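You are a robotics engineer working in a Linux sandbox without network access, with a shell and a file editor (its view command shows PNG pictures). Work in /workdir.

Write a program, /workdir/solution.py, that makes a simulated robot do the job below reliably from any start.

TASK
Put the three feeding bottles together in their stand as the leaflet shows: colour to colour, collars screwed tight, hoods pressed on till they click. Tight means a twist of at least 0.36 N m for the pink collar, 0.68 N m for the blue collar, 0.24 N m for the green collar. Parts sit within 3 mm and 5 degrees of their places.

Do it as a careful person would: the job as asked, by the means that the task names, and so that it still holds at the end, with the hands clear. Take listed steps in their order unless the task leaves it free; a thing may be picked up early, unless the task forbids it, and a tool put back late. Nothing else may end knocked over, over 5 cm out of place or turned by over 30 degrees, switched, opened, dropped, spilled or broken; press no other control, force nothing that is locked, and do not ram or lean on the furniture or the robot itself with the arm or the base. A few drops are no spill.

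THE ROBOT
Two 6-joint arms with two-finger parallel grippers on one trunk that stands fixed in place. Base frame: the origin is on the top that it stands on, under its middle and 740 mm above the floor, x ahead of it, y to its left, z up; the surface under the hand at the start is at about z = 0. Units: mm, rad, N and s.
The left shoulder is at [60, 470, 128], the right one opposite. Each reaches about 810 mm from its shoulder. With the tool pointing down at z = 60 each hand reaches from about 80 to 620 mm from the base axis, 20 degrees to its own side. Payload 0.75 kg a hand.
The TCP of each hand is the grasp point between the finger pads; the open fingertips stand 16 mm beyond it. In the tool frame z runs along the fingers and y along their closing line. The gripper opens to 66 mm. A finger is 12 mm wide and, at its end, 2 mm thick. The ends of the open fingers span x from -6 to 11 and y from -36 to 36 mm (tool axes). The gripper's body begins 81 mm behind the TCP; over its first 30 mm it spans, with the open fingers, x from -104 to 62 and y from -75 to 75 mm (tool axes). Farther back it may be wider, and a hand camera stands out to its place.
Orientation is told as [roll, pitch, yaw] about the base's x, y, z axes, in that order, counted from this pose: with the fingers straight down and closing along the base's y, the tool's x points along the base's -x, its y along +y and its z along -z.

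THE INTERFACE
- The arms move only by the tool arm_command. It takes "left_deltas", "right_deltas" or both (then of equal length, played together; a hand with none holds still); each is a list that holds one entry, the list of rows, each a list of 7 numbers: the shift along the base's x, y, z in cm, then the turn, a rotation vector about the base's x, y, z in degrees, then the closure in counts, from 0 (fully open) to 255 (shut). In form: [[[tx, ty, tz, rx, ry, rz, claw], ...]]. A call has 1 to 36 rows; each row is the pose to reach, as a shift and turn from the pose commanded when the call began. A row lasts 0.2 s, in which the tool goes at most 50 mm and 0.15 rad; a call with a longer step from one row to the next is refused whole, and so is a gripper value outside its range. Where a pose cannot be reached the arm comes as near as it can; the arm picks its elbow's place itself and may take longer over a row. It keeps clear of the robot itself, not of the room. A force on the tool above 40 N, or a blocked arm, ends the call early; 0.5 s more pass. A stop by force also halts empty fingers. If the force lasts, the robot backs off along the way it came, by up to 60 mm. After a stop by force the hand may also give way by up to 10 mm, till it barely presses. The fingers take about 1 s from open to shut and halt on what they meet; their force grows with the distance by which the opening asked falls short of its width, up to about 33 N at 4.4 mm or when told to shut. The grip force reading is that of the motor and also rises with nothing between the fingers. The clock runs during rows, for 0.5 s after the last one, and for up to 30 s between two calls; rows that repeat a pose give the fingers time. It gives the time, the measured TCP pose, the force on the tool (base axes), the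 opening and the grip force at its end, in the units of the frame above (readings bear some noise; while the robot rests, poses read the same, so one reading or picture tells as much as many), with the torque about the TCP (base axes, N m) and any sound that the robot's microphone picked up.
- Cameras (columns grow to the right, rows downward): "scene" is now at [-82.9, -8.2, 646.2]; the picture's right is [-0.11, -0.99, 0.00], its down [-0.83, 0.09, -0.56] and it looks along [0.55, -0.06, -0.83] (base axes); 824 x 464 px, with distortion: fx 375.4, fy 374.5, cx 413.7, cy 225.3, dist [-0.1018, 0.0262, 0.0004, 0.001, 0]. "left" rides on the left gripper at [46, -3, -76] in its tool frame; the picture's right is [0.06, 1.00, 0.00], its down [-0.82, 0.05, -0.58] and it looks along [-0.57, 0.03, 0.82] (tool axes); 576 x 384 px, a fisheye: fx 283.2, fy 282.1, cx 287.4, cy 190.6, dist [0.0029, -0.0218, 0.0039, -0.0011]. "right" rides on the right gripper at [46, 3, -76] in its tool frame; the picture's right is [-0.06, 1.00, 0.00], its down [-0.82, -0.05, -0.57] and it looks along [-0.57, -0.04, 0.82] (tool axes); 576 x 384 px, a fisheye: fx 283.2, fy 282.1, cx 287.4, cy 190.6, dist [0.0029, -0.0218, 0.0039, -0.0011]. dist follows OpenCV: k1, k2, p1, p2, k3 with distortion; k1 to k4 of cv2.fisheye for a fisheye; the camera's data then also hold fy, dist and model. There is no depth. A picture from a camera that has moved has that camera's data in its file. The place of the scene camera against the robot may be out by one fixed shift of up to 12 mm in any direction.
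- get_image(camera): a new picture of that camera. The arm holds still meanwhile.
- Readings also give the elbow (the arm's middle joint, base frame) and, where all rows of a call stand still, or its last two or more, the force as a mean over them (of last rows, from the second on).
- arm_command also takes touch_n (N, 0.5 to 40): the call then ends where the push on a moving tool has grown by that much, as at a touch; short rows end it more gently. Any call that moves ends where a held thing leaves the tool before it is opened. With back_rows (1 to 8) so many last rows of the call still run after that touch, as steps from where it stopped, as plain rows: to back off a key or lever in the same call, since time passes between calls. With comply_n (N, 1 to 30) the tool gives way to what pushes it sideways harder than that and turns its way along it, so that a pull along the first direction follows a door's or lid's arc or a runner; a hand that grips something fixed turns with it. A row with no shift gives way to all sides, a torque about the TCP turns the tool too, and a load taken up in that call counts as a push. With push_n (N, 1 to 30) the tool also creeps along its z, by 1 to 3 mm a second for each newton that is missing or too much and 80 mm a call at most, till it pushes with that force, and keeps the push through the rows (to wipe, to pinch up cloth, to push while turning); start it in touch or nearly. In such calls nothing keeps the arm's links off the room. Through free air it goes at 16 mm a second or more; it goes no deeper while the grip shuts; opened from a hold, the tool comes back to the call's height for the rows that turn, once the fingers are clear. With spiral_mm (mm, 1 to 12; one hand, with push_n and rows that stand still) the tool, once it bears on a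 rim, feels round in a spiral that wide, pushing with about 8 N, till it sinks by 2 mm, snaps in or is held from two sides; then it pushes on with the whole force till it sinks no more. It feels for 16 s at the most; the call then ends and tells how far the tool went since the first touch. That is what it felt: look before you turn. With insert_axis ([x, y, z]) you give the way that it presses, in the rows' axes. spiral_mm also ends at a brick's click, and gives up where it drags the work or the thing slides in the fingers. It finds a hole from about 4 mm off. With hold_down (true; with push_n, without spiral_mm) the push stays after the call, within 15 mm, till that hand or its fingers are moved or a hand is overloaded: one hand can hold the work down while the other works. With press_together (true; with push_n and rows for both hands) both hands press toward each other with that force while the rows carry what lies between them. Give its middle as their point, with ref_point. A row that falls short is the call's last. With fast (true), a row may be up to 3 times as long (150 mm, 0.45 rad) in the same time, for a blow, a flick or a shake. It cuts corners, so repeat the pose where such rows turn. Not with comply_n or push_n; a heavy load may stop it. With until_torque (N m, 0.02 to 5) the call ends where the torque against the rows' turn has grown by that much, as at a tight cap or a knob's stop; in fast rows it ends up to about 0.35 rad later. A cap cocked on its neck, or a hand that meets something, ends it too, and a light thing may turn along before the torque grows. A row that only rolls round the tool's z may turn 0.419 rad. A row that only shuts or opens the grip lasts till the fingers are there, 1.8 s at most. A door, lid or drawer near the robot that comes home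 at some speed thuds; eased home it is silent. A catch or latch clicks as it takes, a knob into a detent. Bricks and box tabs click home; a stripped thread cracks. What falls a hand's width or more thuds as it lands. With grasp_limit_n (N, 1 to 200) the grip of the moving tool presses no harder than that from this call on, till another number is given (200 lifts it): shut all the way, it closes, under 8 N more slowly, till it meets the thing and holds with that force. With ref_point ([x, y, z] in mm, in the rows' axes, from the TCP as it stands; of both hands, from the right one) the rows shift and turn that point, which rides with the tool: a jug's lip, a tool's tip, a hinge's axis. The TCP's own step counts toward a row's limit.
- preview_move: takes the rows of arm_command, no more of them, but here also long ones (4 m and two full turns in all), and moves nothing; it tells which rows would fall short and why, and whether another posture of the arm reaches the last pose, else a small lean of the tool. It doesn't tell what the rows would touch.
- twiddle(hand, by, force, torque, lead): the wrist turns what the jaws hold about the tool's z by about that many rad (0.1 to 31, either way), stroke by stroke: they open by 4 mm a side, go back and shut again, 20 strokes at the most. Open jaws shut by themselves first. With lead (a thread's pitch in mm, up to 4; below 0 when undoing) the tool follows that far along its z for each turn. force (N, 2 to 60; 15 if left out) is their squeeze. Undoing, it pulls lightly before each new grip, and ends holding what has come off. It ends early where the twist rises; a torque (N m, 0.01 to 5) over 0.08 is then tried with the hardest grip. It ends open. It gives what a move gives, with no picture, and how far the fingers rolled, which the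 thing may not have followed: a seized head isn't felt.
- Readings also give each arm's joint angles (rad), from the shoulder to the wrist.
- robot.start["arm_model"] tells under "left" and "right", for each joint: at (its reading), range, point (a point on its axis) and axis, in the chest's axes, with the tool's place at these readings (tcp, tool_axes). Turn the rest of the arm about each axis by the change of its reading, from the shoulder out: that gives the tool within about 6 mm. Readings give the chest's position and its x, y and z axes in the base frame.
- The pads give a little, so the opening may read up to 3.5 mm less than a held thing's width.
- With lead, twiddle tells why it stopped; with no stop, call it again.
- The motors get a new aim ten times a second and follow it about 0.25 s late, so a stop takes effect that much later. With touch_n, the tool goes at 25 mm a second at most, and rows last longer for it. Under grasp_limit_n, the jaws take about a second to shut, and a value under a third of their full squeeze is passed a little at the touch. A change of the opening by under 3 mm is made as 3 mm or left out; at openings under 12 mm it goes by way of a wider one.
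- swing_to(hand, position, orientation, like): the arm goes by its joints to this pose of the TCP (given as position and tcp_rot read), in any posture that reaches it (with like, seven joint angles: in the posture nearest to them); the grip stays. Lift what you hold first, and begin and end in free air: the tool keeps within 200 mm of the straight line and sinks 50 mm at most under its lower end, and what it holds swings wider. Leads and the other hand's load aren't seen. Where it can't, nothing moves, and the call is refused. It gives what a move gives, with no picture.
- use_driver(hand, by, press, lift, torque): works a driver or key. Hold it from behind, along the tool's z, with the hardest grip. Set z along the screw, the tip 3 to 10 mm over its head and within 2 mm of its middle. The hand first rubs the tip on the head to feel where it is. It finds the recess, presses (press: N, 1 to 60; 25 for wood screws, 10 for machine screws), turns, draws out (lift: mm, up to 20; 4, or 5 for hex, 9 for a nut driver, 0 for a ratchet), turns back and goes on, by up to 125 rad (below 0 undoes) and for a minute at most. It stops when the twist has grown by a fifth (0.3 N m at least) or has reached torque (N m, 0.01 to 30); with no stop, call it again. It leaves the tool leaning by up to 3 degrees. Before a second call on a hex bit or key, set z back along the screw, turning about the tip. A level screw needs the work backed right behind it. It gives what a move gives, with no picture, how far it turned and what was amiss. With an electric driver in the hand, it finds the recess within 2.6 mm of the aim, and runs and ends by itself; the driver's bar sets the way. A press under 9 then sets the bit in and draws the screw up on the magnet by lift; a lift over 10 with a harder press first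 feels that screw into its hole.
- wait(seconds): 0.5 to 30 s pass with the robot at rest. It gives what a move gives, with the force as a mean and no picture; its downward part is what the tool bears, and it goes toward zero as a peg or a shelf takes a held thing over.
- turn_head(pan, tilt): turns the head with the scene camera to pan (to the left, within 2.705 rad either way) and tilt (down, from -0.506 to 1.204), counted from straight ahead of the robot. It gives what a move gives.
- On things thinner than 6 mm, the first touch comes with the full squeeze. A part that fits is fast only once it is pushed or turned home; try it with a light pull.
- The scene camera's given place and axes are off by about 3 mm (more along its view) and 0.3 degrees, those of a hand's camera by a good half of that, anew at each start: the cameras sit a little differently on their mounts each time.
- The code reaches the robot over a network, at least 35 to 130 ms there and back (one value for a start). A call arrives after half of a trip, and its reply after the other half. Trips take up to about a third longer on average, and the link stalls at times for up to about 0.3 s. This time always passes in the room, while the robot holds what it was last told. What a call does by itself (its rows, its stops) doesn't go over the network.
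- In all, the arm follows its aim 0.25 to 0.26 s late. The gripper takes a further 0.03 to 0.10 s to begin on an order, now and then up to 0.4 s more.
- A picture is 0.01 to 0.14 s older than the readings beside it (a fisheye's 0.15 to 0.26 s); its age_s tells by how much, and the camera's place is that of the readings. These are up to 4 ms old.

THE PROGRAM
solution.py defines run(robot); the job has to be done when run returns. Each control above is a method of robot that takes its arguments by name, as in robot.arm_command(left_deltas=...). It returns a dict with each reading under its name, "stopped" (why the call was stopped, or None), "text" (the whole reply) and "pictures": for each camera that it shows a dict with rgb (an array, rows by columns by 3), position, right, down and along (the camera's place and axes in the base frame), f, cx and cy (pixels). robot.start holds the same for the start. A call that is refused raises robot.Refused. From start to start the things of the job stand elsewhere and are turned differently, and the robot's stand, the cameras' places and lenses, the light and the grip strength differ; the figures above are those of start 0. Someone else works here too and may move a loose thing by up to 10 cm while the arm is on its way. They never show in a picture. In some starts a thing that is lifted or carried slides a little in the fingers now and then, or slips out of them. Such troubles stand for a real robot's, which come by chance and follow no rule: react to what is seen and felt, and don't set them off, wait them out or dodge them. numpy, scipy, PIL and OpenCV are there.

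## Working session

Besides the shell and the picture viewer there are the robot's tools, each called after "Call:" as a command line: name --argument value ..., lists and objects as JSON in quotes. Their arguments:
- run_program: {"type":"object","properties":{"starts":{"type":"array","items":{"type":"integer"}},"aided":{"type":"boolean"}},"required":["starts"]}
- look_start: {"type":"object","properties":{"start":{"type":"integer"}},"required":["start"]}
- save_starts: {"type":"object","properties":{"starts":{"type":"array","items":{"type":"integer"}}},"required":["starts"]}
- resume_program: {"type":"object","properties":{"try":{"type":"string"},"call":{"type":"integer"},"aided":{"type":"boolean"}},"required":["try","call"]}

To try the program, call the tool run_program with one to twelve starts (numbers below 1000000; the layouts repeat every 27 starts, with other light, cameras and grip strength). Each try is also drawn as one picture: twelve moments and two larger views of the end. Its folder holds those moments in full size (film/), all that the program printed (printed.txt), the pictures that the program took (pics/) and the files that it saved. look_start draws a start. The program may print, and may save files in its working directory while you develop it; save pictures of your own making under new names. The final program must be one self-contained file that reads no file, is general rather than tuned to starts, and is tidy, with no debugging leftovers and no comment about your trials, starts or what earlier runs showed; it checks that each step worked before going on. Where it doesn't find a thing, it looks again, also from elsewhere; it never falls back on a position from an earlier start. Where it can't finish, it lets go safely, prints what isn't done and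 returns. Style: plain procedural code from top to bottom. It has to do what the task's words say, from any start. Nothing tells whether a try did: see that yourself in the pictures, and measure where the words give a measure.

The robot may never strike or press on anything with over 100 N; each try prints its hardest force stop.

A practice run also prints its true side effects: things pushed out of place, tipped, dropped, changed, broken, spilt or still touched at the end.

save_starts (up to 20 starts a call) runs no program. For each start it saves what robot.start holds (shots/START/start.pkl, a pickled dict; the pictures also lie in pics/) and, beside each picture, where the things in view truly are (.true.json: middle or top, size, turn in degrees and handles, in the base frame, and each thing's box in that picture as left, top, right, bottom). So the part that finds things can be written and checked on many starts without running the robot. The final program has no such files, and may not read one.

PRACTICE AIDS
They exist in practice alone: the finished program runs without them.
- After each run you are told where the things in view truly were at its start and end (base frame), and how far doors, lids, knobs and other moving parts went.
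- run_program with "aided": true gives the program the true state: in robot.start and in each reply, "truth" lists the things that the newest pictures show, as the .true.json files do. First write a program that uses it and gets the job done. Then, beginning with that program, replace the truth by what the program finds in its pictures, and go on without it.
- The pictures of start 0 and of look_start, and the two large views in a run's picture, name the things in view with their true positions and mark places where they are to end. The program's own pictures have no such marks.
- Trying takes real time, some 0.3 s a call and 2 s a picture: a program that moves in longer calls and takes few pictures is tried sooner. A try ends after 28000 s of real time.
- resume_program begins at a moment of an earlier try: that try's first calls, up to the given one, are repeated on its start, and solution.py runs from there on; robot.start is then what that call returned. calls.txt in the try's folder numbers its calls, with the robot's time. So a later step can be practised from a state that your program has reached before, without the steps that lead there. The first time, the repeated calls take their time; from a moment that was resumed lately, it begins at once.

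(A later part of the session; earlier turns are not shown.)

```bash
cd /workdir; cat src/p4*
```

```text
# ---------------------------------------------------------------- finding things

TABLE = np.array([[230, -660], [720, 660]])     # where things are looked for
GRID = np.stack(np.meshgrid(np.arange(-30, 720, 3.0), np.arange(-660, 660, 3.0), indexing="ij"), -1)


def top_view(view, height):
    """The picture laid out on GRID at a height."""
    return sample(view["rgb"], project(view, np.dstack([GRID, np.full(GRID.shape[:2], height)])))


def find_rectangle(image, typical, half, seen_to):
    """Centre and axes of a bright rectangle in a top view, from its typical pixels and its edge up to some x."""
    slopes = np.array(np.gradient(cv2.GaussianBlur(image, (0, 0), 1)))
    slopes /= np.linalg.norm(slopes, axis=0) + 0.015
    filling = cv2.blur(typical.astype(np.float32), tuple(int(h / 1.5) for h in half[::-1]), borderType=cv2.BORDER_CONSTANT)
    size = int(np.hypot(*half) / 3) + 4
    spots = np.stack(np.meshgrid(*[3.0 * np.arange(-size, size + 1)] * 2, indexing="ij"), -1)
    found = []
    for yaw in np.radians(np.arange(-18, 18.1, 1.2)):
        local = spots @ about(2, yaw)[:2, :2]
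        filled = np.clip(0.5 - np.max(np.abs(local) - half, -1) / 6, 0, 1).astype(np.float32)
        merit = sum(cv2.filter2D(a, -1, b * (local[..., 0] < seen_to)) for a, b in zip(slopes, np.gradient(filled)))
        merit *= filling ** 3
        found.append((merit.max(), yaw, np.unravel_index(merit.argmax(), merit.shape)))
    _, yaw, spot = max(found)
    return np.append(GRID[spot], 0), about(2, yaw)


def on_mat(point):
    """How far inside the mat's edge a point lies."""
    centre, axes, half = ROOM["mat"]
    return np.min(half[:2] - np.abs((point - centre) @ axes)[..., :2], -1)


def floor_at(point):
    return MAT_TOP if on_mat(point) > 0 else 0.0


def find_room(view):
    """Finds the mat, the leaflet on its dark base and the cloth in the scene picture."""
    rgb = top_view(view, MAT_TOP) + 15
    blueness = np.log(rgb[..., 2] / rgb[..., 0])
    half = np.array([150.0, 350.0, MAT_TOP])
    ROOM["mat"] = (*find_rectangle(blueness, blueness > np.percentile(blueness, 76), half[:2], 200), half)
    grey = top_view(view, 2).mean(2) + 15
    dark = (grey < 0.55 * np.median(grey)) & (np.abs(GRID[..., 1]) < 350)
    centre, axes = find_rectangle(-np.log(grey), dark, np.array([96.0, 210.0]), 70)
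    ROOM["leaflet"] = (centre + axes @ [18.5, 0, 133], axes @ about(1, np.radians(-30)), np.array([4, 212, 155]))
    ROOM["easel"] = (centre + axes @ [-40, 0, 110], axes, np.array([56, 212, 110]))
    orange = colour_share(view, top_view(view, 45), "orange") > 0.5
    count, labels, stats, _ = cv2.connectedComponentsWithStats(cv2.morphologyEx(
        orange.astype(np.uint8), cv2.MORPH_OPEN, np.ones((5, 5), np.uint8)))
    spots = [GRID[labels == i].mean(0) for i in range(1, count) if stats[i, 4] > 1000]
    ROOM["cloth"] = [[*spot, h / 2, 0, 0, 1, r, h / 2] for spot in spots for r, h in ((105, 30), (85, 75), (62, 112))]


def balance_white(views):
    """Sets each camera's gains so that the mat has the same colour in all of them."""
    centre, axes, half = ROOM["mat"]
    points = centre + (np.stack(combinations(np.linspace(-1, 1, 12), np.linspace(-1, 1, 24), [1.2]), 1) * half * 0.8) @ axes.T
    for camera in {view["camera"] for view in views}:
        values = []
        for view in (v for v in views if v["camera"] == camera):
            pixels = project(view, points)
            values.append(sample(view["rgb"], pixels)[np.all(np.abs(pixels - view["centre"]) < view["centre"], 1)])
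        values = np.concatenate(values)
        values = values[(values.min(1) > 60) & (values.max(1) < 245)]
        if len(values) > 30:
            GAINS[camera] = (np.array([0.9, 1, 1.1]) / np.median(values / values[:, 1:2], 0)).astype(np.float32)


def missing():
    """Kind and colour of all that isn't known at present."""
    wanted = [(kind, colour) for kind in ("ring", "bottle", "collar", "hood") for colour in COLOURS]
    wanted += [("teat", "latex")] * 3
    for thing in THINGS:
        wanted.remove((thing["kind"], thing["colour"]))
    return wanted


def blank_sheet(mask, view, centre, axes, half):
    """Clears the pixels that show a flat sheet, which spans the y and z of its axes."""
    steps = np.linspace(-1, 1, 9)
    pixels = project(view, centre + (np.column_stack(combinations([0], steps, steps)) * half) @ axes.T).reshape(9, 9, 2)
    for i, j in product(range(8), range(8)):
        cell = pixels[i:i + 2, j:j + 2].reshape(4, 2)
        if np.ptp(cell, axis=0).max() < 250:
            cv2.fillConvexPoly(mask, cv2.convexHull(cell.astype(np.int32)), 0)


def loose_blobs(view, colour):
    """Size (mm2) and centre pixel of each patch of a colour over the table that no known thing explains."""
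    mask = ((colour_share(view, view["rgb"], colour) > 0.65) & view["free"]).astype(np.uint8)
    blank_sheet(mask, view, *ROOM["leaflet"])
    if colour == "latex":
        blank_sheet(mask, view, np.array([TABLE[1, 0] + 130, 0, 0]), about(1, np.pi / 2), np.array([0, 900, 150]))
    for thing in THINGS:
        if thing["colour"] == colour and (middle_of(thing) - view["place"]) @ view["axes"][:, 2] > 0:
            hull = cv2.convexHull(np.round(project(view, hull_points(thing))).astype(np.int32))
            cv2.fillConvexPoly(mask, hull, 0)
            cv2.polylines(mask, [hull], True, 0, 6)
    _, _, stats, pixels = cv2.connectedComponentsWithStats(mask)
    blobs = []
    for area, pixel in zip(stats[1:, 4], pixels[1:]):
        point = point_at(view, pixel, 45) if area > 25 else None
        if point is not None and np.all((point[:2] > TABLE[0] - 40) & (point[:2] < TABLE[1] + 70)):
            size = area * (np.linalg.norm(point - view["place"]) / view["focal"][0]) ** 2
            if 200 < size < 12000:
                blobs.append((size, pixel))
    return blobs


def postures(kind, fallen):
    """The axes with which a thing may stand or lie."""
    rise = {"bottle": 0.0, "teat": -0.2, "collar": 0.0, "hood": 0.0}.get(kind)
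    if kind == "ring" or not (fallen or kind == "bottle"):
        return [UP]
    return [UP] + [-UP] * fallen + [unit(np.array([np.cos(a), np.sin(a), rise])) for a in np.arange(12) * np.pi / 6]


def views_of(thing, views, count=6):
    """The pictures that show a thing best."""
    merit = [seen_outline(v, thing)["share"] / np.linalg.norm(middle_of(thing) - v["place"]) for v in views]
    return [views[i] for i in np.argsort(merit)[::-1][:count] if merit[i] > 0]


def free_body(thing):
    return [thing], [8, 8, 3, 1, 1, 1] if thing["kind"] == "ring" else [8, 8, 4, 10, 10, 10], LEVEL


def clashes(thing):
    """Whether a supposed thing would be where a known one is, or off the table."""
    middle = middle_of(thing)
    rest = thing["foot"][2] + lowest_point(thing["kind"], thing["axis"]) - (10 if thing["kind"] == "ring" else 0)
    return (np.any(middle[:2] < TABLE[0]) or np.any(middle[:2] > TABLE[1]) or not -9 < rest < 24
            or any(np.linalg.norm(middle - middle_of(t)) < 28 for t in THINGS if t is not thing))


def explain_blob(view, pixel, colour, views, fallen):
    """The missing thing, in the pose, that fits a patch of colour best; with its support."""
    guesses = []
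    for kind in sorted({kind for kind, c in missing() if c == colour}):
        for axis in postures(kind, fallen):
            foot_height = (PLATE_TOP if kind == "ring" else 6) - lowest_point(kind, axis)
            point = point_at(view, pixel, foot_height + axis[2] * colour_height(kind))
            if point is not None:
                guess = {"kind": kind, "colour": colour, "axis": axis, "foot": point - axis * colour_height(kind),
                         "ring": None, "unsure": fallen and kind != "ring"}
                guesses.append((slide_to_colours(view, [guess], 24), guess))
    best = 0.0, None
    for merit, guess in sorted(guesses, key=lambda g: -g[0])[:8 if fallen else 5]:
        near = views_of(guess, views, 5) if merit > 0.15 else []
        if not near:
            continue
        adjust([free_body(guess)], near, (7, 4, 3, 2))
        rivals = [guess]
        if guess["kind"] == "bottle" and lean_of(guess["axis"]) > 45:
            rivals.append(dict(guess, foot=guess["foot"] + guess["axis"] * sum(BAND), axis=-guess["axis"]))
        for rival in rivals:
            score, seen = support([rival], near)
            score *= min(1, 0.55 + seen)
            if score > best[0] and not clashes(rival):
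                best = score, rival
    return best


def search(views, fallen=False):
    """Adds to THINGS whatever of the missing things these pictures show."""
    for colour in COLOURS + ("latex",):
        tried = []
        for enough in (0.72, 0.6, 0.5):
            for view in views:
                fresh = True
                while fresh and any(c == colour for _, c in missing()):
                    fresh = False
                    for _, pixel in sorted(loose_blobs(view, colour), key=lambda b: -b[0]):
                        known = [t for t in tried if t[0] is view and np.linalg.norm(t[1] - pixel) < 3]
                        score, thing = known[0][2] if known else explain_blob(view, pixel, colour, views, fallen)
                        tried.append((view, pixel, (score, thing)))
                        if score > enough and (thing["kind"], colour) in missing() and not clashes(thing):
                            THINGS.append(thing)
                            fresh = True
                            break


def rest_body(thing):
    """A thing as a body for fitting; one that stands flat is put straight and kept so."""
    flat = lean_of(thing["axis"]) < 4 and abs(on_mat(thing["foot"])) > 6
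    if thing["kind"] == "ring" or (flat and abs(thing["foot"][2] - floor_at(thing["foot"])) < 6):
        height = PLATE_TOP if thing["kind"] == "ring" else floor_at(thing["foot"])
        thing["foot"] = np.append(middle_of(thing)[:2], height)
        thing["axis"] = UP
        return [thing], [8, 8, 0.4, 0.4, 0.4, 0.4], LEVEL
    return [thing], [8, 8, 3, 6, 6, 6], LEVEL


def aim_cameras(views):
    """A first estimate of the arms' errors, from where the hands' pictures show the things' colours."""
    for reach in (45, 14):
        rows, misses = [], []
        for view, thing in product(views, THINGS):
            point = thing["foot"] + thing["axis"] * colour_height(thing["kind"])
            if view["fisheye"] and np.linalg.norm(point - view["place"]) < 520 and seen_outline(view, thing)["share"] > 0.6:
                shift, merit = best_shift(view, [thing], reach)
                if merit > 0.3:
                    push = (project(view, point + 0.1 * np.eye(3)) - project(view, point)).T / 0.1
                    rows.append(np.hstack([push, np.cross(point, push)]) @ camera_slopes(view))
                    misses.append(shift)
        if rows:
            correct_cameras(robust_step(np.vstack(rows), np.concatenate(misses), 1 / 60, reach / 5, ERROR_SPREAD, ERRORS), views)


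def calibrate(views):
    """Finds all things, and with them the errors of the arms and cameras; views[0] is the scene's."""
    GAINS.update({camera: np.ones(3, np.float32) for camera in ERRORS_OF})
    find_room(views[0])
    balance_white(views)
    search(views[:1])
    aim_cameras(views)
    adjust([free_body(t) for t in THINGS], views, (7, 5, 3), calibrate=True)
    THINGS[:] = [t for t in THINGS if support([t], views_of(t, views))[0] > 0.6]
    search(views)
    adjust([free_body(t) for t in THINGS], views, (3, 2), calibrate=True)
    find_room(views[0])
    adjust([rest_body(t) for t in THINGS], views, (3, 2, 2), calibrate=True)
```

```bash
cd /workdir; cat src/p5*
```

```text
# ---------------------------------------------------------------- planning

PARTS = ("bottle", "teat", "collar", "hood")    # in the leaflet's order
GRIP_POINT = np.array([3.0, 0.0, 8.0])          # the middle of the pads, in tool axes
APPROACH = 70                                   # how far a hand comes and goes along its fingers
GRIP_HEIGHT = {"ring": 17, "bottle": 86, "teat": 20.5, "collar": 11, "hood": 15}
OPENING = {"ring": 22, "bottle": 66, "teat": 46, "collar": 66, "hood": 66}
LIFT = {"ring": 80, "bottle": 52, "teat": 45, "collar": 62, "hood": 55}
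SEAT = {"bottle": 0, "teat": 119, "collar": 117.5, "hood": 128}     # above the ring's foot
THREAD_DEPTH, THREAD_TURN = 6, 760              # mm and degrees from laid on to tight

# Cylinders (radius, from, to) that cover a thing at rest; circles of balls (spread, height, radius) in the hand.
BULK = {"ring": [(32, 0, 22), (50, -10, 0)], "bottle": [(27, 0, 104), (20.5, 104, 125)],
        "teat": [(20.2, 0, 9), (14.6, 9, 27), (6, 27, 46)], "collar": [(27.5, 0, 23)],
        "hood": [(27, 0, 36), (21, 36, 48.5)]}
LOAD = {"ring": [(28, 6, 24)], "bottle": [(13, 13, 15), (0, 42, 29), (0, 76, 29), (0, 106, 24)],
        "teat": [(10, 7, 11), (0, 32, 15)], "collar": [(14, 11.5, 14)], "hood": [(13, 13, 15), (0, 26, 26)]}
NO_LOAD = np.zeros((0, 4))
HELD = {hand: [] for hand in HANDS}     # what a hand carries: each thing, with its foot and axis in tool axes
CHANCE = np.random.default_rng(1)


def without(things, some):
    return [t for t in things if not any(t is s for s in some)]


def rings():
    """The stand's rings, from one end to the other."""
    found = sorted((t for t in THINGS if t["kind"] == "ring"), key=name_of)
    if len(found) == 3:
        middle = min(found, key=lambda t: sum(np.linalg.norm(t["foot"] - o["foot"]) for o in found))
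        found = without(found, [middle])
        found.insert(1, middle)
    return found


def ring_of(colour):
    return next(ring for ring in rings() if ring["colour"] == colour)


def stack_of(colour, things=THINGS):
    """The parts that are seated over a ring, from the bottom up."""
    return sorted((t for t in things if t["ring"] == colour), key=lambda t: PARTS.index(t["kind"]))


def carried():
    return [thing for hand in HANDS for thing, _, _ in HELD[hand]]


def loose_parts():
    return without([t for t in THINGS if t["kind"] != "ring" and not t["ring"]], carried())


def seat_of(kind, ring):
    """A part as it sits in its place over a ring."""
    return {"kind": kind, "colour": "latex" if kind == "teat" else ring["colour"],
            "foot": ring["foot"] + SEAT[kind] * UP, "axis": UP, "ring": ring["colour"]}


def filled(stand, last="collar"):
    """The stand with all parts in it up to a kind."""
    return stand + [seat_of(kind, ring) for ring in stand for kind in PARTS[:PARTS.index(last) + 1]]


def obstacles(things):
    rows = [[*(t["foot"] + t["axis"] * (low + high) / 2), *t["axis"], radius, (high - low) / 2]
            for t in things for radius, low, high in BULK[t["kind"]]]
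    return np.array(rows + ROOM["cloth"]).reshape(-1, 8)


def load_balls(hand):
    rows = [[*(foot + frame_of(axis) @ [spread * np.cos(a), spread * np.sin(a), height]), radius]
            for thing, foot, axis in HELD[hand] for spread, height, radius in LOAD[thing["kind"]]
            for a in np.arange(6 if spread else 1) * np.pi / 3]
    return np.array(rows).reshape(-1, 4)


def clearance(centres, radii, things, floor_weight):
    """The least gap between each set of balls and the things and the room."""
    gaps = cylinder_distances(centres, obstacles(things))
    for box in ("leaflet", "easel"):
        gaps = np.minimum(gaps, box_distances(centres, ROOM[box]) - 4)
    floor = np.minimum(centres[..., 2], box_distances(centres, ROOM["mat"]))
    return np.minimum(gaps - radii, floor_weight * (floor - radii)).min(-1)


def rate_grips(hand, tcp, axes, opening, lift, things, touched, least=2):
    """How well a hand can come to each of some poses and lift from there; 0 where it can't."""
    back = APPROACH * axes[..., 2]
    stations = [tcp, tcp - back / 2, tcp - back] + [tcp + share * lift * UP for share in (0.5, 1) if lift]
    joints = inverse(ARM[hand], np.array(stations), axes)
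    room, gap = joint_room(joints).min(0) + 0.01 * (2 - least), np.full(len(tcp), 22.0)
    for station in joints:
        left = (room > 0) & (gap > least)
        if left.any():
            centres, radii = arm_balls(hand, station[left], opening)
            gap[left] = np.min([gap[left], clearance(centres, radii, without(things, touched), 3), np.min(
                cylinder_distances(centres[:, ON_FINGERS:], obstacles(touched)) - radii[ON_FINGERS:], 1)], 0)
    return (room > 0) * (gap > least) * (12 * np.log1p(np.maximum(gap, 0) / 4) + 25 * np.clip(room, 0, 0.3))


def rate_at(hand, place, tcp, axes, things, least=2):
    """Rates grips on a part at this place, where the fingers may come near it and the parts under it."""
    touched = [place] + (stack_of(place["ring"], things) if place["ring"] else [])
    return rate_grips(hand, tcp, axes, OPENING[place["kind"]], LIFT[place["kind"]], things, touched, least)


TILTS, HEADINGS = np.arange(-22.5, 151, 7.5), np.arange(0, 360, 7.5)
GRIPS = tool_axes(*combinations(TILTS, HEADINGS)[::-1])     # relative to an upright part


def grip_tcp(thing, axes):
    return thing["foot"] + thing["axis"] * GRIP_HEIGHT[thing["kind"]] - axes @ GRIP_POINT


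def grip_table(hand, place, things):
    """The rating of each grip on a part, by tilt and heading against its axis."""
    axes = frame_of(place["axis"]) @ GRIPS
    return rate_at(hand, place, grip_tcp(place, axes), axes, things).reshape(len(TILTS), -1)


def best_link(thing, goal, things):
    """Merit, hand and tool axes of the best grip that takes a part from where it is to a goal."""
    best = 0, None, None
    for hand in HANDS:
        here = grip_table(hand, thing, things)
        if here.any():
            a, b = here.max(1), grip_table(hand, goal, without(things, [thing])).max(1)
            merit = a * b / (a + b + 1e-9) * (1 - np.abs(TILTS - 20) / 250)
            i = merit.argmax()
            if merit[i] > best[0]:
                best = merit[i], hand, frame_of(thing["axis"]) @ GRIPS[i * len(HEADINGS) + here[i].argmax()]
    return best


def placing_pose(hand, goal):
    """The best TCP and tool axes that bring the carried part to a goal; None if there are none."""
    thing, foot, axis = HELD[hand][0]
    axes = frame_of(goal["axis"]) @ about(2, np.radians(HEADINGS)) @ frame_of(axis).T
    merit = rate_at(hand, goal, goal["foot"] - axes @ foot, axes, without(THINGS, [thing]))
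    best = axes[merit.argmax()]
    return (goal["foot"] - best @ foot, best) if merit.any() else None


def off_stand(points, stand):
    """Level distance from the line between the outer rings."""
    a, b = stand[0]["foot"][:2], stand[2]["foot"][:2]
    along = np.clip((points[..., :2] - a) @ (b - a) / np.sum((b - a) ** 2), 0, 1)
    return np.linalg.norm(points[..., :2] - a - along[..., None] * (b - a), axis=-1)


def free_places(thing, stand, axes, hands):
    """Places on the mat where these hands can let a part wait with one of some axes; the best first."""
    spots = np.column_stack(combinations(np.arange(330, 641, 15.0), np.arange(-450, 451, 15.0), [MAT_TOP + 20]))
    others = obstacles(without(THINGS, [thing]))
    others[:, 6] += 0.15 * others[:, 7]
    room = cylinder_distances(spots, others)
    reach = np.min([np.linalg.norm(spots - ARM[hand]["shoulder"], axis=1) for hand in hands], 0)
    merit = (np.minimum(room, 85) + 0.5 * np.minimum(off_stand(spots, stand), 210)
             - 0.03 * np.linalg.norm(spots - thing["foot"], axis=1) - 0.08 * np.abs(spots[:, 0] - 470))
    merit *= (on_mat(spots) > 34) & (off_stand(spots, stand) > 105) & (room > 42) & (reach < 740)
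    merit *= (np.linalg.norm((spots - middle_of(thing))[:, :2], axis=1) > 30) & (off_stand(spots, rings()) > 105)
    places = []
    while merit.max() > 0 and len(places) < 24:
        spot = spots[merit.argmax()]
        merit *= np.linalg.norm(spots - spot, axis=1) > 44
        for axis in axes:
            foot = spot - axis * HEIGHT[thing["kind"]] / 2
            foot[2] = MAT_TOP - lowest_point(thing["kind"], axis)
            places.append({"kind": thing["kind"], "colour": thing["colour"], "foot": foot, "axis": axis, "ring": None})
    return places


def is_vacant(place):
    return cylinder_distances(hull_points(place), obstacles(without(THINGS, carried()))).min() > 4


def reaches_seat(place, part, stand):
    """Whether a part can be taken from a place straight to a seat in this stand when its turn comes."""
    kind = part["kind"]
    later = filled(stand, kind) + [t for t in without(loose_parts(), [part]) if PARTS.index(t["kind"]) >= PARTS.index(kind)]
    return any(best_link(place, seat_of(kind, ring), later)[0] > 4
               for ring in stand if part["colour"] in (ring["colour"], "latex"))


def waiting_place(part, stand, lying=False):
    """A place to which a part can be moved now, upright or on its side, and from which it gets to its seat."""
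    hands = [hand for hand in HANDS if grip_table(hand, part, THINGS).any()]
    axes = postures(part["kind"], True)[2::3] if lying else [UP]
    for place in free_places(part, stand, axes, hands) if hands else ():
        if best_link(part, place, THINGS)[0] > 3 and reaches_seat(place, part, stand):
            return place
    return None


def bearing(hand, point):
    x, y, _ = point - ARM[hand]["shoulder"]
    return np.degrees(np.arctan2(y, x))


def screw_plan(ring, things):
    """How one hand holds a bottle while the other turns its collar: the turner's tilt, first heading and stroke."""
    touched = stack_of(ring["colour"], things)
    best, plan = 0, None
    for turner in HANDS:
        holder = OTHER[turner]
        tilts, headings = combinations([4, 11, 18, 25, 32], bearing(turner, ring["foot"]) + np.arange(-110, 111, 5))
        axes = tool_axes(headings, tilts)
        tcp = ring["foot"] + (SEAT["collar"] + 8) * UP - axes @ GRIP_POINT
        usable = rate_grips(turner, tcp, axes, 66, 0, things, touched) > 10
        if not usable.any():
            continue
        turning = arm_balls(turner, inverse(ARM[turner], tcp[usable], axes[usable]), 66)
        leans, ways, heights = combinations([58, 67, 76, 85], bearing(holder, ring["foot"]) + np.arange(-60, 61, 6), [46, 58, 70, 82])
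        hold_axes = tool_axes(ways, leans)
        hold_tcp = ring["foot"] + heights[:, None] * UP - hold_axes @ GRIP_POINT
        merit = rate_grips(holder, hold_tcp, hold_axes, 66, 0, things, touched)
        for i in np.argsort(-merit * (1 + 0.3 * np.sin(np.arange(len(merit)) ** 2)))[:min(20, np.sum(merit > 0))]:
            free = usable.copy()
            free[usable] = ball_gaps(*turning, *arm_balls(holder, inverse(ARM[holder], hold_tcp[i], hold_axes[i]), 54)) > 10
            runs = free.reshape(5, -1).astype(int)
            for k in range(1, runs.shape[1]):
                runs[:, k] *= runs[:, k - 1] + 1
            strokes = 5 * (runs.ravel() - 1)
            worth = (strokes >= 20) * (np.minimum(strokes, 110) + 0.01 * strokes - 0.6 * tilts + 2.5 * merit[i])
            j = worth.argmax()
            if worth[j] > best:
                stroke = min(strokes[j], 110)
                best, plan = worth[j], {"turner": turner, "tilt": tilts[j], "stroke": stroke,
                                        "first": headings[j] - (strokes[j] - stroke) / 2,
                                        "hold_axes": hold_axes[i], "hold_height": heights[i], "hold_merit": merit[i]}
    return plan


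def fit_for_work(stand, demand):
    """Whether both hands have room to work on all three bottles in a stand that stands so."""
    for ring in sorted(stand, key=lambda r: -r["foot"][0]):
        plan = screw_plan(ring, filled(stand))
        if not plan or plan["stroke"] < 55 * demand or plan["hold_merit"] < 15 * demand:
            return False
        tables = [grip_table(hand, seat_of("collar", ring), filled(stand)) for hand in HANDS]
        if min(np.sum(table.max(1) > 10) for table in tables) < 3 * demand:
            return False
    return True


def in_the_way(part, stand):
    """Whether a part lies where the stand is to go, or couldn't be brought to its seat there."""
    return (stand[1] is not rings()[1] and off_stand(hull_points(part), stand).min() < 60) or not reaches_seat(part, part, stand)


def stand_places():
    """Places for the stand, lengthwise between the arms, each with a guess at the trouble it brings."""
    parts = np.array([[t["foot"] + t["axis"] * HEIGHT[t["kind"]] * share for share in (0.2, 0.8)] for t in loose_parts()])
    found = []
    for x, y, yaw in product((450, 462, 478, 500), (-110, -85, -60, -35, 35, 60, 85, 110), range(-30, 31, 10)):
        feet = np.array([x, y, PLATE_TOP]) + np.outer([-85, 0, 85], about(2, np.radians(yaw))[:, 0])
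        if on_mat(feet).min() > 14 and box_distances(feet, ROOM["leaflet"]).min() > 58:
            stand = [dict(ring, foot=foot) for ring, foot in zip(rings(), feet)]
            crowding = np.sum(np.clip((120 - off_stand(parts.reshape(-1, 2, 3), stand).min(1)) / 35, 0, 1))
            found.append((crowding + (x - 450) / 50 + abs(abs(feet[2, 1]) - 48) / 30 + abs(yaw) / 50, stand))
    return sorted(found, key=lambda f: f[0])


def best_stand_place():
    """The stand as it had best stand: fit for work, within reach, and with the fewest parts to move first."""
    least, best, weighed = 99, None, 0
    for guess, stand in stand_places():
        if weighed >= 8 and least < 3 or weighed >= 20 or least < 0.3 * guess:
            break
        if fit_for_work(stand, 1):
            weighed += 1
            for goal in (stand, [dict(ring, foot=other["foot"]) for ring, other in zip(stand, stand[::-1])]):
                trouble = 0.3 * guess + (0 if stand_link(goal)[0] > 5 else 7)
                for part in loose_parts():
                    if trouble < least and in_the_way(part, goal):
                        trouble += 1 if trouble + 1 >= least or waiting_place(part, goal) else 4
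                if trouble < least:
                    least, best = trouble, goal
    return best


def stand_link(goal):
    """Merit, hand and the two poses for carrying the stand to a goal by the wall of its middle ring."""
    stand = rings()
    headings, tilts, sides = combinations(np.arange(0, 360, 10), [-15, 0, 10, 20, 30], [-30, 30])
    axes = tool_axes(headings, tilts)
    tcp = grip_tcp(stand[1], axes) + sides[:, None] * axes[..., 1]
    yaws = [np.arctan2(*(s[2]["foot"] - s[0]["foot"])[1::-1]) for s in (stand, goal)]
    rotation = about(2, yaws[1] - yaws[0])
    end = goal[1]["foot"] + (tcp - stand[1]["foot"]) @ rotation.T, rotation @ axes
    staying = [t for t in loose_parts() if off_stand(hull_points(t), goal).min() >= 60]
    best = 0, None, None, None
    for hand in HANDS:
        a = rate_grips(hand, tcp, axes, OPENING["ring"], LIFT["ring"], staying + stand, [stand[1]])
        b = rate_grips(hand, *end, OPENING["ring"], LIFT["ring"], staying + goal, [goal[1]])
        merit = a * b / (a + b + 1e-9) * (1 - np.abs(tilts - 10) / 100)
        i = merit.argmax()
        if merit[i] > best[0]:
            best = merit[i], hand, (tcp[i], axes[i]), (end[0][i], end[1][i])
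    return best


def travel_gaps(hand, joints):
    """The room around an arm on its way, with what it carries."""
    balls = arm_balls(hand, joints, opening_now(hand) if HELD[hand] else 66, load_balls(hand))
    other = arm_balls(OTHER[hand], joints_now(OTHER[hand]), 66)
    return np.minimum(clearance(*balls, without(THINGS, carried()), 0.6), ball_gaps(*balls, *other) - 8)


def route(hand, goal):
    """Corners of a free way from the arm's joints to others; None if none is found."""
    arm, ends = ARM[hand], np.array([joints_now(hand), goal])
    tcp, axes = forward(arm, ends)[:2]
    inward = unit((arm["shoulder"] - tcp) * [1, 1, 0])
    nodes = [inverse(arm, tcp + rise * UP + pull * inward - back * axes[..., 2], axes)
             for rise, pull, back in product((0, 40, 100, 180), (0, 60, 150), (0, 60))][1:]
    nodes.append(ends[0] + CHANCE.random((40, 6)) * (ends[1] - ends[0]) + CHANCE.normal([0, -0.35, 0, 0, 0, 0], 0.2, (40, 6)))
    nodes = np.vstack([ends, np.clip(np.vstack(nodes), JOINT_LOW, JOINT_HIGH)])
    gaps = travel_gaps(hand, nodes)
    places, turned = forward(arm, nodes)[:2]
    swings = np.arccos(np.clip((np.einsum("aij,bij->ab", turned, turned) - 1) / 2, -1, 1))
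    cost = (np.hypot(np.linalg.norm(places - places[:, None], axis=2) / 42, swings / 0.13)
            + np.abs(nodes - nodes[:, None]).max(2) + 1 + np.maximum(30 - gaps, 0) / 10)
    cost[:, gaps < min(gaps[:2].min(), 14)] = np.inf
    free = set()
    for _ in range(400):
        before = dijkstra(cost, indices=0, return_predecessors=True)[1]
        if before[1] < 0:
            break
        way = [1]
        while way[0] != 0:
            way.insert(0, before[way[0]])
        for a, b in zip(way, way[1:]):
            if (a, b) not in free:
                joints = np.linspace(nodes[a], nodes[b], int(4 * cost[a, b]))
                away = np.linalg.norm(forward(arm, joints)[0][:, None] - tcp, axis=2)
                if np.any(travel_gaps(hand, joints) < np.minimum((gaps[:2] - 2 + 0.12 * away).min(1), 16)):
                    cost[a, b] = np.inf
                    break
                free.add((a, b))
        else:
            return nodes[way]
    return None
```

```bash
cd /workdir; cat src/p6*
```

```text
# ---------------------------------------------------------------- keeping track

SURVEY = [(290, 470, 235, 0, -5), (400, 430, 225, 45, 0), (480, 340, 215, -5, 10), (400, 330, 200, 20, 28),
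          (320, 290, 235, -35, -5), (520, 290, 215, -110, 8), (470, 215, 235, -140, -6), (420, 190, 215, -55, 0),
          (370, 220, 200, -80, 30)]     # x, y, z, heading and tilt for the left hand; mirrored for the right
PARKED = (310, 440, 235, -65, 3)
WIDTH = {"ring": 4.5, "bottle": 52, "teat": 23, "collar": 54.3, "hood": 53}     # as read when gripped


class Setback(Exception):
    """A step didn't work; the job goes on from what is seen then."""


def mirrored(hand, pose):
    x, y, z, heading, tilt = pose
    side = 1 if hand == "left" else -1
    return np.array([x, side * y, z], float), tool_axes(side * heading, tilt)


def survey(robot):
    """Looks at the table from many sides, to find all things and the errors of arms and cameras."""
    READING.update(robot.start)
    for hand in HANDS:
        (tcp, axes), (place, view_axes) = read_pose(hand), told_pose(robot.start["pictures"][hand])
        MOUNT[hand] = (place - tcp) @ axes, axes.T @ view_axes
    wake(robot)
    READING.update(robot.turn_head(pan=0.0, tilt=0.9))
    views = []
    for step, poses in enumerate(zip((0, 4, 8, 7, 6, 5, 3, 2, 1), range(9))):
        goals = {hand: inverse(ARM[hand], *mirrored(hand, SURVEY[i])) for hand, i in zip(HANDS, poses)}
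        drive(robot, {hand: with_lead(hand, paced(hand, [joints_now(hand), goals[hand]])) for hand in HANDS}, rest=2)
        views += [take_view(robot, camera) for camera in ("scene",) * (step < 2) + HANDS]
    calibrate(views)


def forget(*things):
    THINGS[:] = without(THINGS, things)


def hold(hand, things):
    """Notes how things sit in a hand."""
    tcp, axes = pose_now(hand)
    HELD[hand] = [(t, (t["foot"] - tcp) @ axes, t["axis"] @ axes) for t in things]


def track_held(hand):
    tcp, axes = pose_now(hand)
    for thing, foot, axis in HELD[hand]:
        thing.update(foot=tcp + axes @ foot, axis=axes @ axis)
        if thing["kind"] == "teat":
            thing["squash"] = LEVEL - np.clip(1 - opening_now(hand) / 29, 0, 0.3) * np.outer(axes[:, 1], axes[:, 1])


def best_fit(things, views, spread, axes, guesses):
    """Fits a body from the first guess (a shift and a turn) on, till one fits well; gives the support."""
    start, best = [dict(t) for t in things], (-1, None)
    pivot = np.mean([t["foot"] + t["axis"] * GRIP_HEIGHT[t["kind"]] for t in things], 0)
    for shift, swing in guesses:
        for thing, was in zip(things, start):
            thing.update(was)
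        move_things(things, np.array(shift, float), turn(np.radians(swing)), pivot)
        adjust([(things, spread, axes)], views, (5, 3, 2))
        score = support(things, views)[0]
        if score > best[0] + 0.08:
            best = score, [dict(t) for t in things]
        if score > 0.62:
            break
    for thing, fitted in zip(things, best[1] if best[0] > 0.3 else start):
        thing.update(fitted)
    return best[0]


STAY = [((0, 0, 0), (0, 0, 0))]


def follow_stand(views, scene):
    """Fits the stand, with what is in it, to new pictures, and seeks it if it has been moved."""
    group = without([t for t in THINGS if t["kind"] == "ring" or t["ring"]], carried())
    if len(group) < 3 or support(group, views)[1] < 0.5:
        return
    spread = [2, 2, 0.2, 0.05, 0.05, 1]
    if best_fit(group, views, spread, LEVEL, STAY) > 0.45:
        return
    guesses, pivot = [], np.mean([t["foot"] for t in group], 0)
    for yaw in range(-40, 41, 5):
        moved = [dict(t) for t in group]
        move_things(moved, np.zeros(3), about(2, np.radians(yaw)), pivot)
        before, THINGS[:] = list(THINGS), without(THINGS, group) + moved
        merit = slide_to_colours(scene, moved, 120)
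        THINGS[:] = before
        guesses.append((merit, (np.mean([t["foot"] for t in moved], 0) - pivot, (0, 0, yaw))))
    guesses = STAY + [guess for _, guess in sorted(guesses, key=lambda g: -g[0])[:3]]
    if best_fit(group, views, [6, 6, 0.2, 0.05, 0.05, 4], LEVEL, guesses) < 0.3:
        if len(group) == 3:
            forget(*group)
        raise Setback("the stand isn't where it was")


def look(robot, hand):
    """Takes pictures with a hand, the head and the other hand, and follows up whatever has been moved."""
    track_held(hand)
    views = [take_view(robot, camera) for camera in (hand, "scene", OTHER[hand])]
    follow_stand(views, views[1])
    for part in loose_parts():
        score, seen = support([part], views[1:2])
        if seen > 0.25 and score > 0.55:
            part["shown"] = True
        elif seen > 0.3 and score < 0.22 and part.get("shown") and support([part], views)[0] < 0.4:
            forget(part)
            search(views, fallen=True)
    return views


# ---------------------------------------------------------------- handling things

SQUEEZE = {"ring": 200, "bottle": 200, "teat": 12, "collar": 200, "hood": 15}
CATCH = {"bottle": 22, "teat": 6, "collar": 10.5, "hood": 6}    # how far over its seat a part can hang up


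def unless_stopped(reason):
    if reason:
        raise Setback(reason)


def travel(robot, hand, tcp, axes):
    """Moves a hand to a pose by a free way."""
    goal = inverse(ARM[hand], tcp, axes)
    other = arm_balls(OTHER[hand], joints_now(OTHER[hand]), 60)
    corners = route(hand, goal) if ball_gaps(*arm_balls(hand, goal, 66), *other) > 3 else None
    if corners is None:
        raise Setback(f"no free way for the {hand} arm")
    TRIM[hand], CLAW[hand] = np.zeros(6), CLAW[hand] if HELD[hand] else 0
    unless_stopped(drive(robot, {hand: with_lead(hand, paced(hand, corners))}, rest=2))


def park(robot, hand):
    tcp, axes = mirrored(hand, PARKED)
    if np.linalg.norm(pose_now(hand)[0] - tcp) > 20:
        travel(robot, hand, tcp, axes)


def come_near(robot, hand, tcp, axes):
    """Brings a hand to where its approach to a pose begins, and looks from there."""
    travel(robot, hand, tcp - APPROACH * axes[:, 2], axes)
    return look(robot, hand)


def reach_in(robot, hand, tcp, axes, opening):
    CLAW[hand] = claw_for(opening)
    unless_stopped(glide(robot, hand, tcp, axes))
    settle(robot, hand, GRIP_POINT, tcp + axes @ GRIP_POINT, within=1.6, tries=2)


def close_on(robot, hand, kind, squeeze):
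    set_grip(robot, hand, 255, squeeze)
    if abs(opening_now(hand) - WIDTH[kind]) > (4 if kind == "teat" else 3):
        set_grip(robot, hand, 255, squeeze)
    if abs(opening_now(hand) - WIDTH[kind]) > (6 if kind == "teat" else 3.5):
        raise Setback(f"the {hand} hand didn't get hold of the {kind}")


def let_go(robot, hand, opening=66):
    """Opens a hand and draws it back along its fingers."""
    track_held(hand)
    for thing, _, _ in HELD[hand]:
        thing.pop("squash", None)
    HELD[hand] = []
    set_grip(robot, hand, claw_for(opening))
    tcp, axes = pose_now(hand)
    glide(robot, hand, tcp - APPROACH * axes[:, 2] + 2 * UP, axes, rest=1)


def check_hold(hand, view):
    """Measures how the carried part sits in the fingers; it may have slid or slipped out."""
    part, axes = HELD[hand][0][0], pose_now(hand)[1]
    if opening_now(hand) < 0.4 * WIDTH[part["kind"]]:
        raise Setback(f"the {name_of(part)} has slipped out")
    guesses = STAY + [(-drop * UP, swing * axes[:, 1]) for drop, swing in
                      ((6, 0), (0, 12), (0, -12), (12, 0), (6, 14), (6, -14), (0, 26), (0, -26), (20, 0))]
    if best_fit([part], [view], [2.5, 0.7, 2.5, 0.7, 2.5, 0.7], axes, guesses) < 0.3:
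        raise Setback(f"can't see how the {name_of(part)} sits in the hand")
    hold(hand, [part])


def refit(part, views):
    """Measures a loose part from close by."""
    if any(part is t for t in THINGS):
        was = dict(part)
        spread = np.minimum(rest_body(part)[1], [4, 4, 1.5, 3, 3, 3])
        score = best_fit([part], views, spread, LEVEL, STAY)
        if min(score, support([part], views[:1])[0]) > 0.42 and not was.get("unsure"):
            return
        forget(part)
        search(views, fallen=True)
        for found in loose_parts():
            if np.linalg.norm(middle_of(found) - views[0]["place"]) < 230:
                found["unsure"] = False
    raise Setback(f"the {name_of(part)} isn't as expected")


def pick_up(robot, hand, part, axes):
    """Takes a loose part with these tool axes and lifts it."""
    kind, axis = part["kind"], part["axis"]
    planned = grip_tcp(part, axes)
    refit(part, come_near(robot, hand, planned, axes))
    axes = turn(np.cross(axis, part["axis"])) @ axes
    tcp = grip_tcp(part, axes)
    if np.linalg.norm(tcp - planned) > 8 or not rate_at(hand, part, tcp[None], axes[None], THINGS, -1).any():
        raise Setback(f"the {name_of(part)} needs another grip")
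    reach_in(robot, hand, tcp, axes, OPENING[kind])
    part["from"] = {key: part[key] for key in ("kind", "colour", "foot", "axis", "ring")}
    close_on(robot, hand, kind, SQUEEZE[kind])
    tcp, axes = pose_now(hand)
    part["foot"] = part["foot"] + axes[:, 1] * ((tcp - grip_tcp(part, axes)) @ axes[:, 1])
    hold(hand, [part])
    unless_stopped(glide(robot, hand, tcp + LIFT[kind] * UP, axes, rest=1))
    track_held(hand)
    check_hold(hand, take_view(robot, hand))


def lower(robot, hand, goal, height, push):
    """Lowers the carried part, as it hangs, to a height over its goal; gives the height that it comes to."""
    part, foot, _ = HELD[hand][0]
    axes = pose_now(hand)[1]
    unless_stopped(glide(robot, hand, goal["foot"] + height * UP - axes @ foot, axes, step=8, push=push))
    track_held(hand)
    return part["foot"][2] - goal["foot"][2]


def wiggle(robot, hand, goal, radius):
    """Circles with a part that hangs on a rim, pressing lightly; gives the height that it comes to."""
    part, foot, _ = HELD[hand][0]
    axes = pose_now(hand)[1]
    angles = np.arange(1, 12) * np.pi / 4
    circle = np.column_stack([np.cos(angles), np.sin(angles), 0 * angles]) * np.r_[0.6, [1] * 8, 0.6, 0][:, None]
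    centre = np.append(goal["foot"][:2], max(part["foot"][2] - 3, goal["foot"][2]))
    path = inverse(ARM[hand], centre + radius * circle - axes @ foot, axes)
    unless_stopped(drive(robot, {hand: with_lead(hand, path, -3 * UP)}))
    track_held(hand)
    return part["foot"][2] - goal["foot"][2]


def insert(robot, hand, goal, aside):
    """One try at sliding the carried part into its seat, beginning a little aside; whether it went in."""
    part, foot, axis = HELD[hand][0]
    catch, axes = CATCH[part["kind"]], pose_now(hand)[1]
    axes = frame_of(axes @ axis).T @ axes
    aim = dict(goal, foot=goal["foot"] + aside)
    entry = aim["foot"] + (catch + 5) * UP
    unless_stopped(glide(robot, hand, entry - axes @ foot, axes, step=12))
    settle(robot, hand, foot, entry, within=1.0, tries=2)
    height = lower(robot, hand, aim, max(catch - 7, -1), 2)
    for radius in (2, 3.5):
        if height > catch - 3.2:
            height = wiggle(robot, hand, goal, radius)
    if 2.5 < height <= catch - 3.2:
        height = lower(robot, hand, goal, -1, 4)
    return height < 3.2


def check_seated(part, goal, views):
    """Makes sure from pictures that a part which has been let go sits straight in its seat."""
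    part.update(goal)
    tipped = [(0.6 * CATCH[part["kind"]] * UP, (12 * np.cos(a), 12 * np.sin(a), 0)) for a in np.arange(6) * np.pi / 3]
    score = best_fit([part], views, [2, 2, 2, 3, 3, 0.1], LEVEL, STAY + [(CATCH[part["kind"]] * UP, (0, 0, 0))] + tipped)
    off = part["foot"] + part["axis"] * GRIP_HEIGHT[part["kind"]] - goal["foot"] - GRIP_HEIGHT[part["kind"]] * UP
    if score > 0.35 and lean_of(part["axis"]) < 6 and abs(off[2]) < 3.5 and np.linalg.norm(off) < 6:
        part.update(goal)
        return
    part.update(ring=None, shown=False)
    if score <= 0.35:
        forget(part)
    raise Setback(f"the {name_of(part)} doesn't sit right")


def hover_over(robot, hand, goal):
    """Carries the part to above its goal, also if the stand is moved meanwhile; gives the goal as it then is."""
    for _ in range(4):
        pose = placing_pose(hand, goal)
        if pose is None:
            break
        travel(robot, hand, pose[0] + LIFT[goal["kind"]] * UP, pose[1])
        check_hold(hand, look(robot, hand)[0])
        part = HELD[hand][0][0]
        if goal["ring"]:
            goal = seat_of(goal["kind"], ring_of(goal["ring"]))
        if np.linalg.norm((part["foot"] - goal["foot"])[:2]) < 10 and part["axis"] @ goal["axis"] > 0.99:
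            return goal
    raise Setback(f"can't bring the {goal['kind']} to its place")


def put_down(robot, hand, goal):
    """Sets the carried part down at a place on the table or into its seat."""
    part = HELD[hand][0][0]
    goal = hover_over(robot, hand, goal)
    if not goal["ring"]:
        lower(robot, hand, goal, 0, 2)
        let_go(robot, hand, OPENING[part["kind"]])
        part.update(goal, shown=False)
        return refit(part, look(robot, hand))
    for aside in ((0, 0, 0), (0, 0, 0), (2.5, 0, 0), (-1.3, 2.2, 0), (-1.3, -2.2, 0), None):
        if aside is None:
            raise Setback(f"the {name_of(part)} doesn't go into its seat")
        if insert(robot, hand, goal, np.array(aside)):
            break
        tcp, axes = pose_now(hand)
        unless_stopped(glide(robot, hand, tcp + 25 * UP, axes, rest=1))
        check_hold(hand, look(robot, hand)[0])
        goal = seat_of(goal["kind"], ring_of(goal["ring"]))
    let_go(robot, hand, OPENING[part["kind"]])
    part.update(goal)
    views = look(robot, hand)
    check_seated(part, seat_of(goal["kind"], ring_of(goal["ring"])), views)


def transfer(robot, part, goal):
    merit, hand, axes = best_link(part, goal, THINGS)
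    park(robot, OTHER[hand])
    pick_up(robot, hand, part, axes)
    put_down(robot, hand, goal)


def carry_stand(robot, goal):
    """Takes the empty stand by the wall of its middle ring and sets it down elsewhere."""
    merit, hand, start, end = stand_link(goal)
    if not merit:
        raise Setback("no grip on the stand")
    stand = rings()
    before = stand[1]["foot"]
    park(robot, OTHER[hand])
    come_near(robot, hand, *start)
    shift = stand[1]["foot"] - before
    if np.linalg.norm(shift) > 6:
        raise Setback("the stand has been moved")
    reach_in(robot, hand, start[0] + shift, start[1], OPENING["ring"])
    close_on(robot, hand, "ring", SQUEEZE["ring"])
    hold(hand, stand)
    unless_stopped(glide(robot, hand, start[0] + LIFT["ring"] * UP, start[1]))
    travel(robot, hand, end[0] + LIFT["ring"] * UP, end[1])
    look(robot, hand)
    if any(off_stand(hull_points(part), goal).min() < 52 for part in loose_parts()):
        travel(robot, hand, start[0] + LIFT["ring"] * UP, start[1])
        end = start
    unless_stopped(glide(robot, hand, *end, step=12, push=1))
    let_go(robot, hand, OPENING["ring"])
    for ring in stand:
        ring.update(foot=np.append(ring["foot"][:2], PLATE_TOP), axis=UP)
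    views = look(robot, hand)
    adjust([rest_body(ring) for ring in stand], views, (3, 2))


# ---------------------------------------------------------------- screwing and pressing

TIGHT = {"pink": 0.36, "blue": 0.68, "green": 0.24}     # N m
SCREW_PUSH = 20     # N; without it the thread jams before the collar is down


def heading_now(hand, near):
    across = pose_now(hand)[1][:, 1]
    return near + (np.degrees(np.arctan2(-across[0], across[1])) - near + 180) % 360 - 180


def twist_on(hand, ring):
    """The torque about a bottle's axis with which a hand is pushed anticlockwise."""
    lever = (pose_now(hand)[0] - ring["foot"]) / 1000
    return READING[hand + "_ft_torque"][2] + np.cross(lever, READING[hand + "_force"])[2]


def around_collar(plan, collar, headings, pushes):
    """Commands that take the turning hand through some headings about a collar, pressing down on it."""
    axes = tool_axes(np.array(headings, float), plan["tilt"])
    joints = inverse(ARM[plan["turner"]], grip_tcp(collar, axes), axes)
    return {plan["turner"]: with_lead(plan["turner"], joints, -np.outer(pushes + np.zeros(len(joints)), UP))}


def screw_stroke(robot, plan, collar):
    """Turns the gripped collar clockwise through one stroke, or till it is tight; gives the heading reached."""
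    hand, need = plan["turner"], TIGHT[collar["colour"]]
    heading, last = plan["first"], plan["first"] - plan["stroke"]
    unless_stopped(drive(robot, around_collar(plan, collar, [heading] * 2, np.array([0.5, 1]) * SCREW_PUSH), rest=0))
    while heading > last - 8 * bool(collar["wary"]) + 0.1:
        if collar["wary"]:
            heading -= 2.5
            unless_stopped(drive(robot, around_collar(plan, collar, [heading], SCREW_PUSH)))
        else:
            headings = np.linspace(heading, last, int((heading - last) / 4.5) + 2)[1:]
            heading = last
            if drive(robot, around_collar(plan, collar, headings, SCREW_PUSH), rest=0, until_torque=0.2):
                heading, collar["wary"] = heading_now(hand, last), 6
                continue
        own = twist_on(hand, collar)
        twist = (own - twist_on(OTHER[hand], collar)) / 2
        collar["twist"] = max(twist, collar.get("twist", 0))
        if twist >= need + 0.15 and own >= need + 0.18:
            collar["tight"] = True
            break
        collar["wary"] = 4 if twist > 0.25 else max(collar["wary"] - 1, 0)
    return heading


def screw_collar(robot, ring, plan):
    """Holds a bottle with one hand and screws its collar tight with the other."""
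    turner, holder = plan["turner"], OTHER[plan["turner"]]
    collar, before = stack_of(ring["colour"])[2], ring["foot"]
    hold_offset = plan["hold_height"] * UP - plan["hold_axes"] @ GRIP_POINT
    axes = tool_axes(plan["first"], plan["tilt"])
    park(robot, turner)
    come_near(robot, holder, ring["foot"] + hold_offset, plan["hold_axes"])
    if np.linalg.norm(ring["foot"] - before) > 6:
        raise Setback("the stand has been moved")
    reach_in(robot, holder, ring["foot"] + hold_offset, plan["hold_axes"], 66)
    close_on(robot, holder, "bottle", 200)
    come_near(robot, turner, grip_tcp(collar, axes), axes)
    reach_in(robot, turner, grip_tcp(collar, axes), axes, 66)
    collar.setdefault("turned", 0)
    collar["wary"] = 0
    while not collar.get("tight"):
        if collar["turned"] > 2.5 * THREAD_TURN:
            collar["turned"] = 0
            raise Setback(f"the {name_of(collar)} doesn't get tight")
        close_on(robot, turner, "collar", 200)
        heading = screw_stroke(robot, plan, collar)
        collar["turned"] += plan["first"] - heading_now(turner, heading)
        sunk = THREAD_DEPTH * min(collar["turned"] / THREAD_TURN, 1)
        collar["foot"] = np.append(collar["foot"][:2], ring["foot"][2] + SEAT["collar"] - sunk)
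        heading -= 2 * bool(collar["wary"])
        back = np.linspace(heading, plan["first"], int((plan["first"] - heading) / 7) + 2)[1:]
        headings = [heading] * 5 + ([] if collar.get("tight") else list(back))
        pushes, claws = np.zeros(len(headings)), np.zeros(len(headings))
        pushes[0], claws[:2] = SCREW_PUSH / 2, 255
        unless_stopped(drive(robot, around_collar(plan, collar, headings, pushes), rest=0, claws=claws))
    let_go(robot, turner)
    let_go(robot, holder)
    park(robot, turner)
    look(robot, holder)


def heard_click():
    return any(word in sound for sound in SOUNDS for word in ("snap", "click"))


def press_hood(robot, hood):
    """Grips a hood that has been laid on and presses it down, harder and harder, till it clicks."""
    tilts, headings = combinations(TILTS, HEADINGS)
    choices = []
    for hand in HANDS:
        aslant = np.abs(np.sin(np.radians(headings - bearing(hand, hood["foot"]))))
        merit = grip_table(hand, hood, THINGS).ravel() * np.exp(-np.abs(tilts) * (1 + 2 * aslant) / 70)
        choices.append((merit.max(), hand, GRIPS[merit.argmax()]))
    merit, hand, axes = max(choices, key=lambda c: c[0])
    if not merit:
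        raise Setback(f"no grip on the {name_of(hood)}")
    before = hood["foot"]
    park(robot, OTHER[hand])
    come_near(robot, hand, grip_tcp(hood, axes), axes)
    if np.linalg.norm(hood["foot"] - before) > 6:
        raise Setback("the stand has been moved")
    reach_in(robot, hand, grip_tcp(hood, axes), axes, 66)
    close_on(robot, hand, "hood", 24 + 5 * hood.get("presses", 0))
    hood["presses"] = hood.get("presses", 0) + 1
    SOUNDS.clear()
    joints = joints_now(hand)[None]
    for push in (10, 17, 23, 28, 33, 38, 44):
        if drive(robot, {hand: with_lead(hand, joints, -push * UP)}) or heard_click():
            break
    hood["clicked"] = heard_click()
    drive(robot, {hand: with_lead(hand, joints.repeat(2, 0), np.outer([-8, 0], UP))}, rest=0)
    let_go(robot, hand)
    look(robot, hand)
    if not hood["clicked"]:
        raise Setback(f"the {name_of(hood)} hasn't clicked")
```

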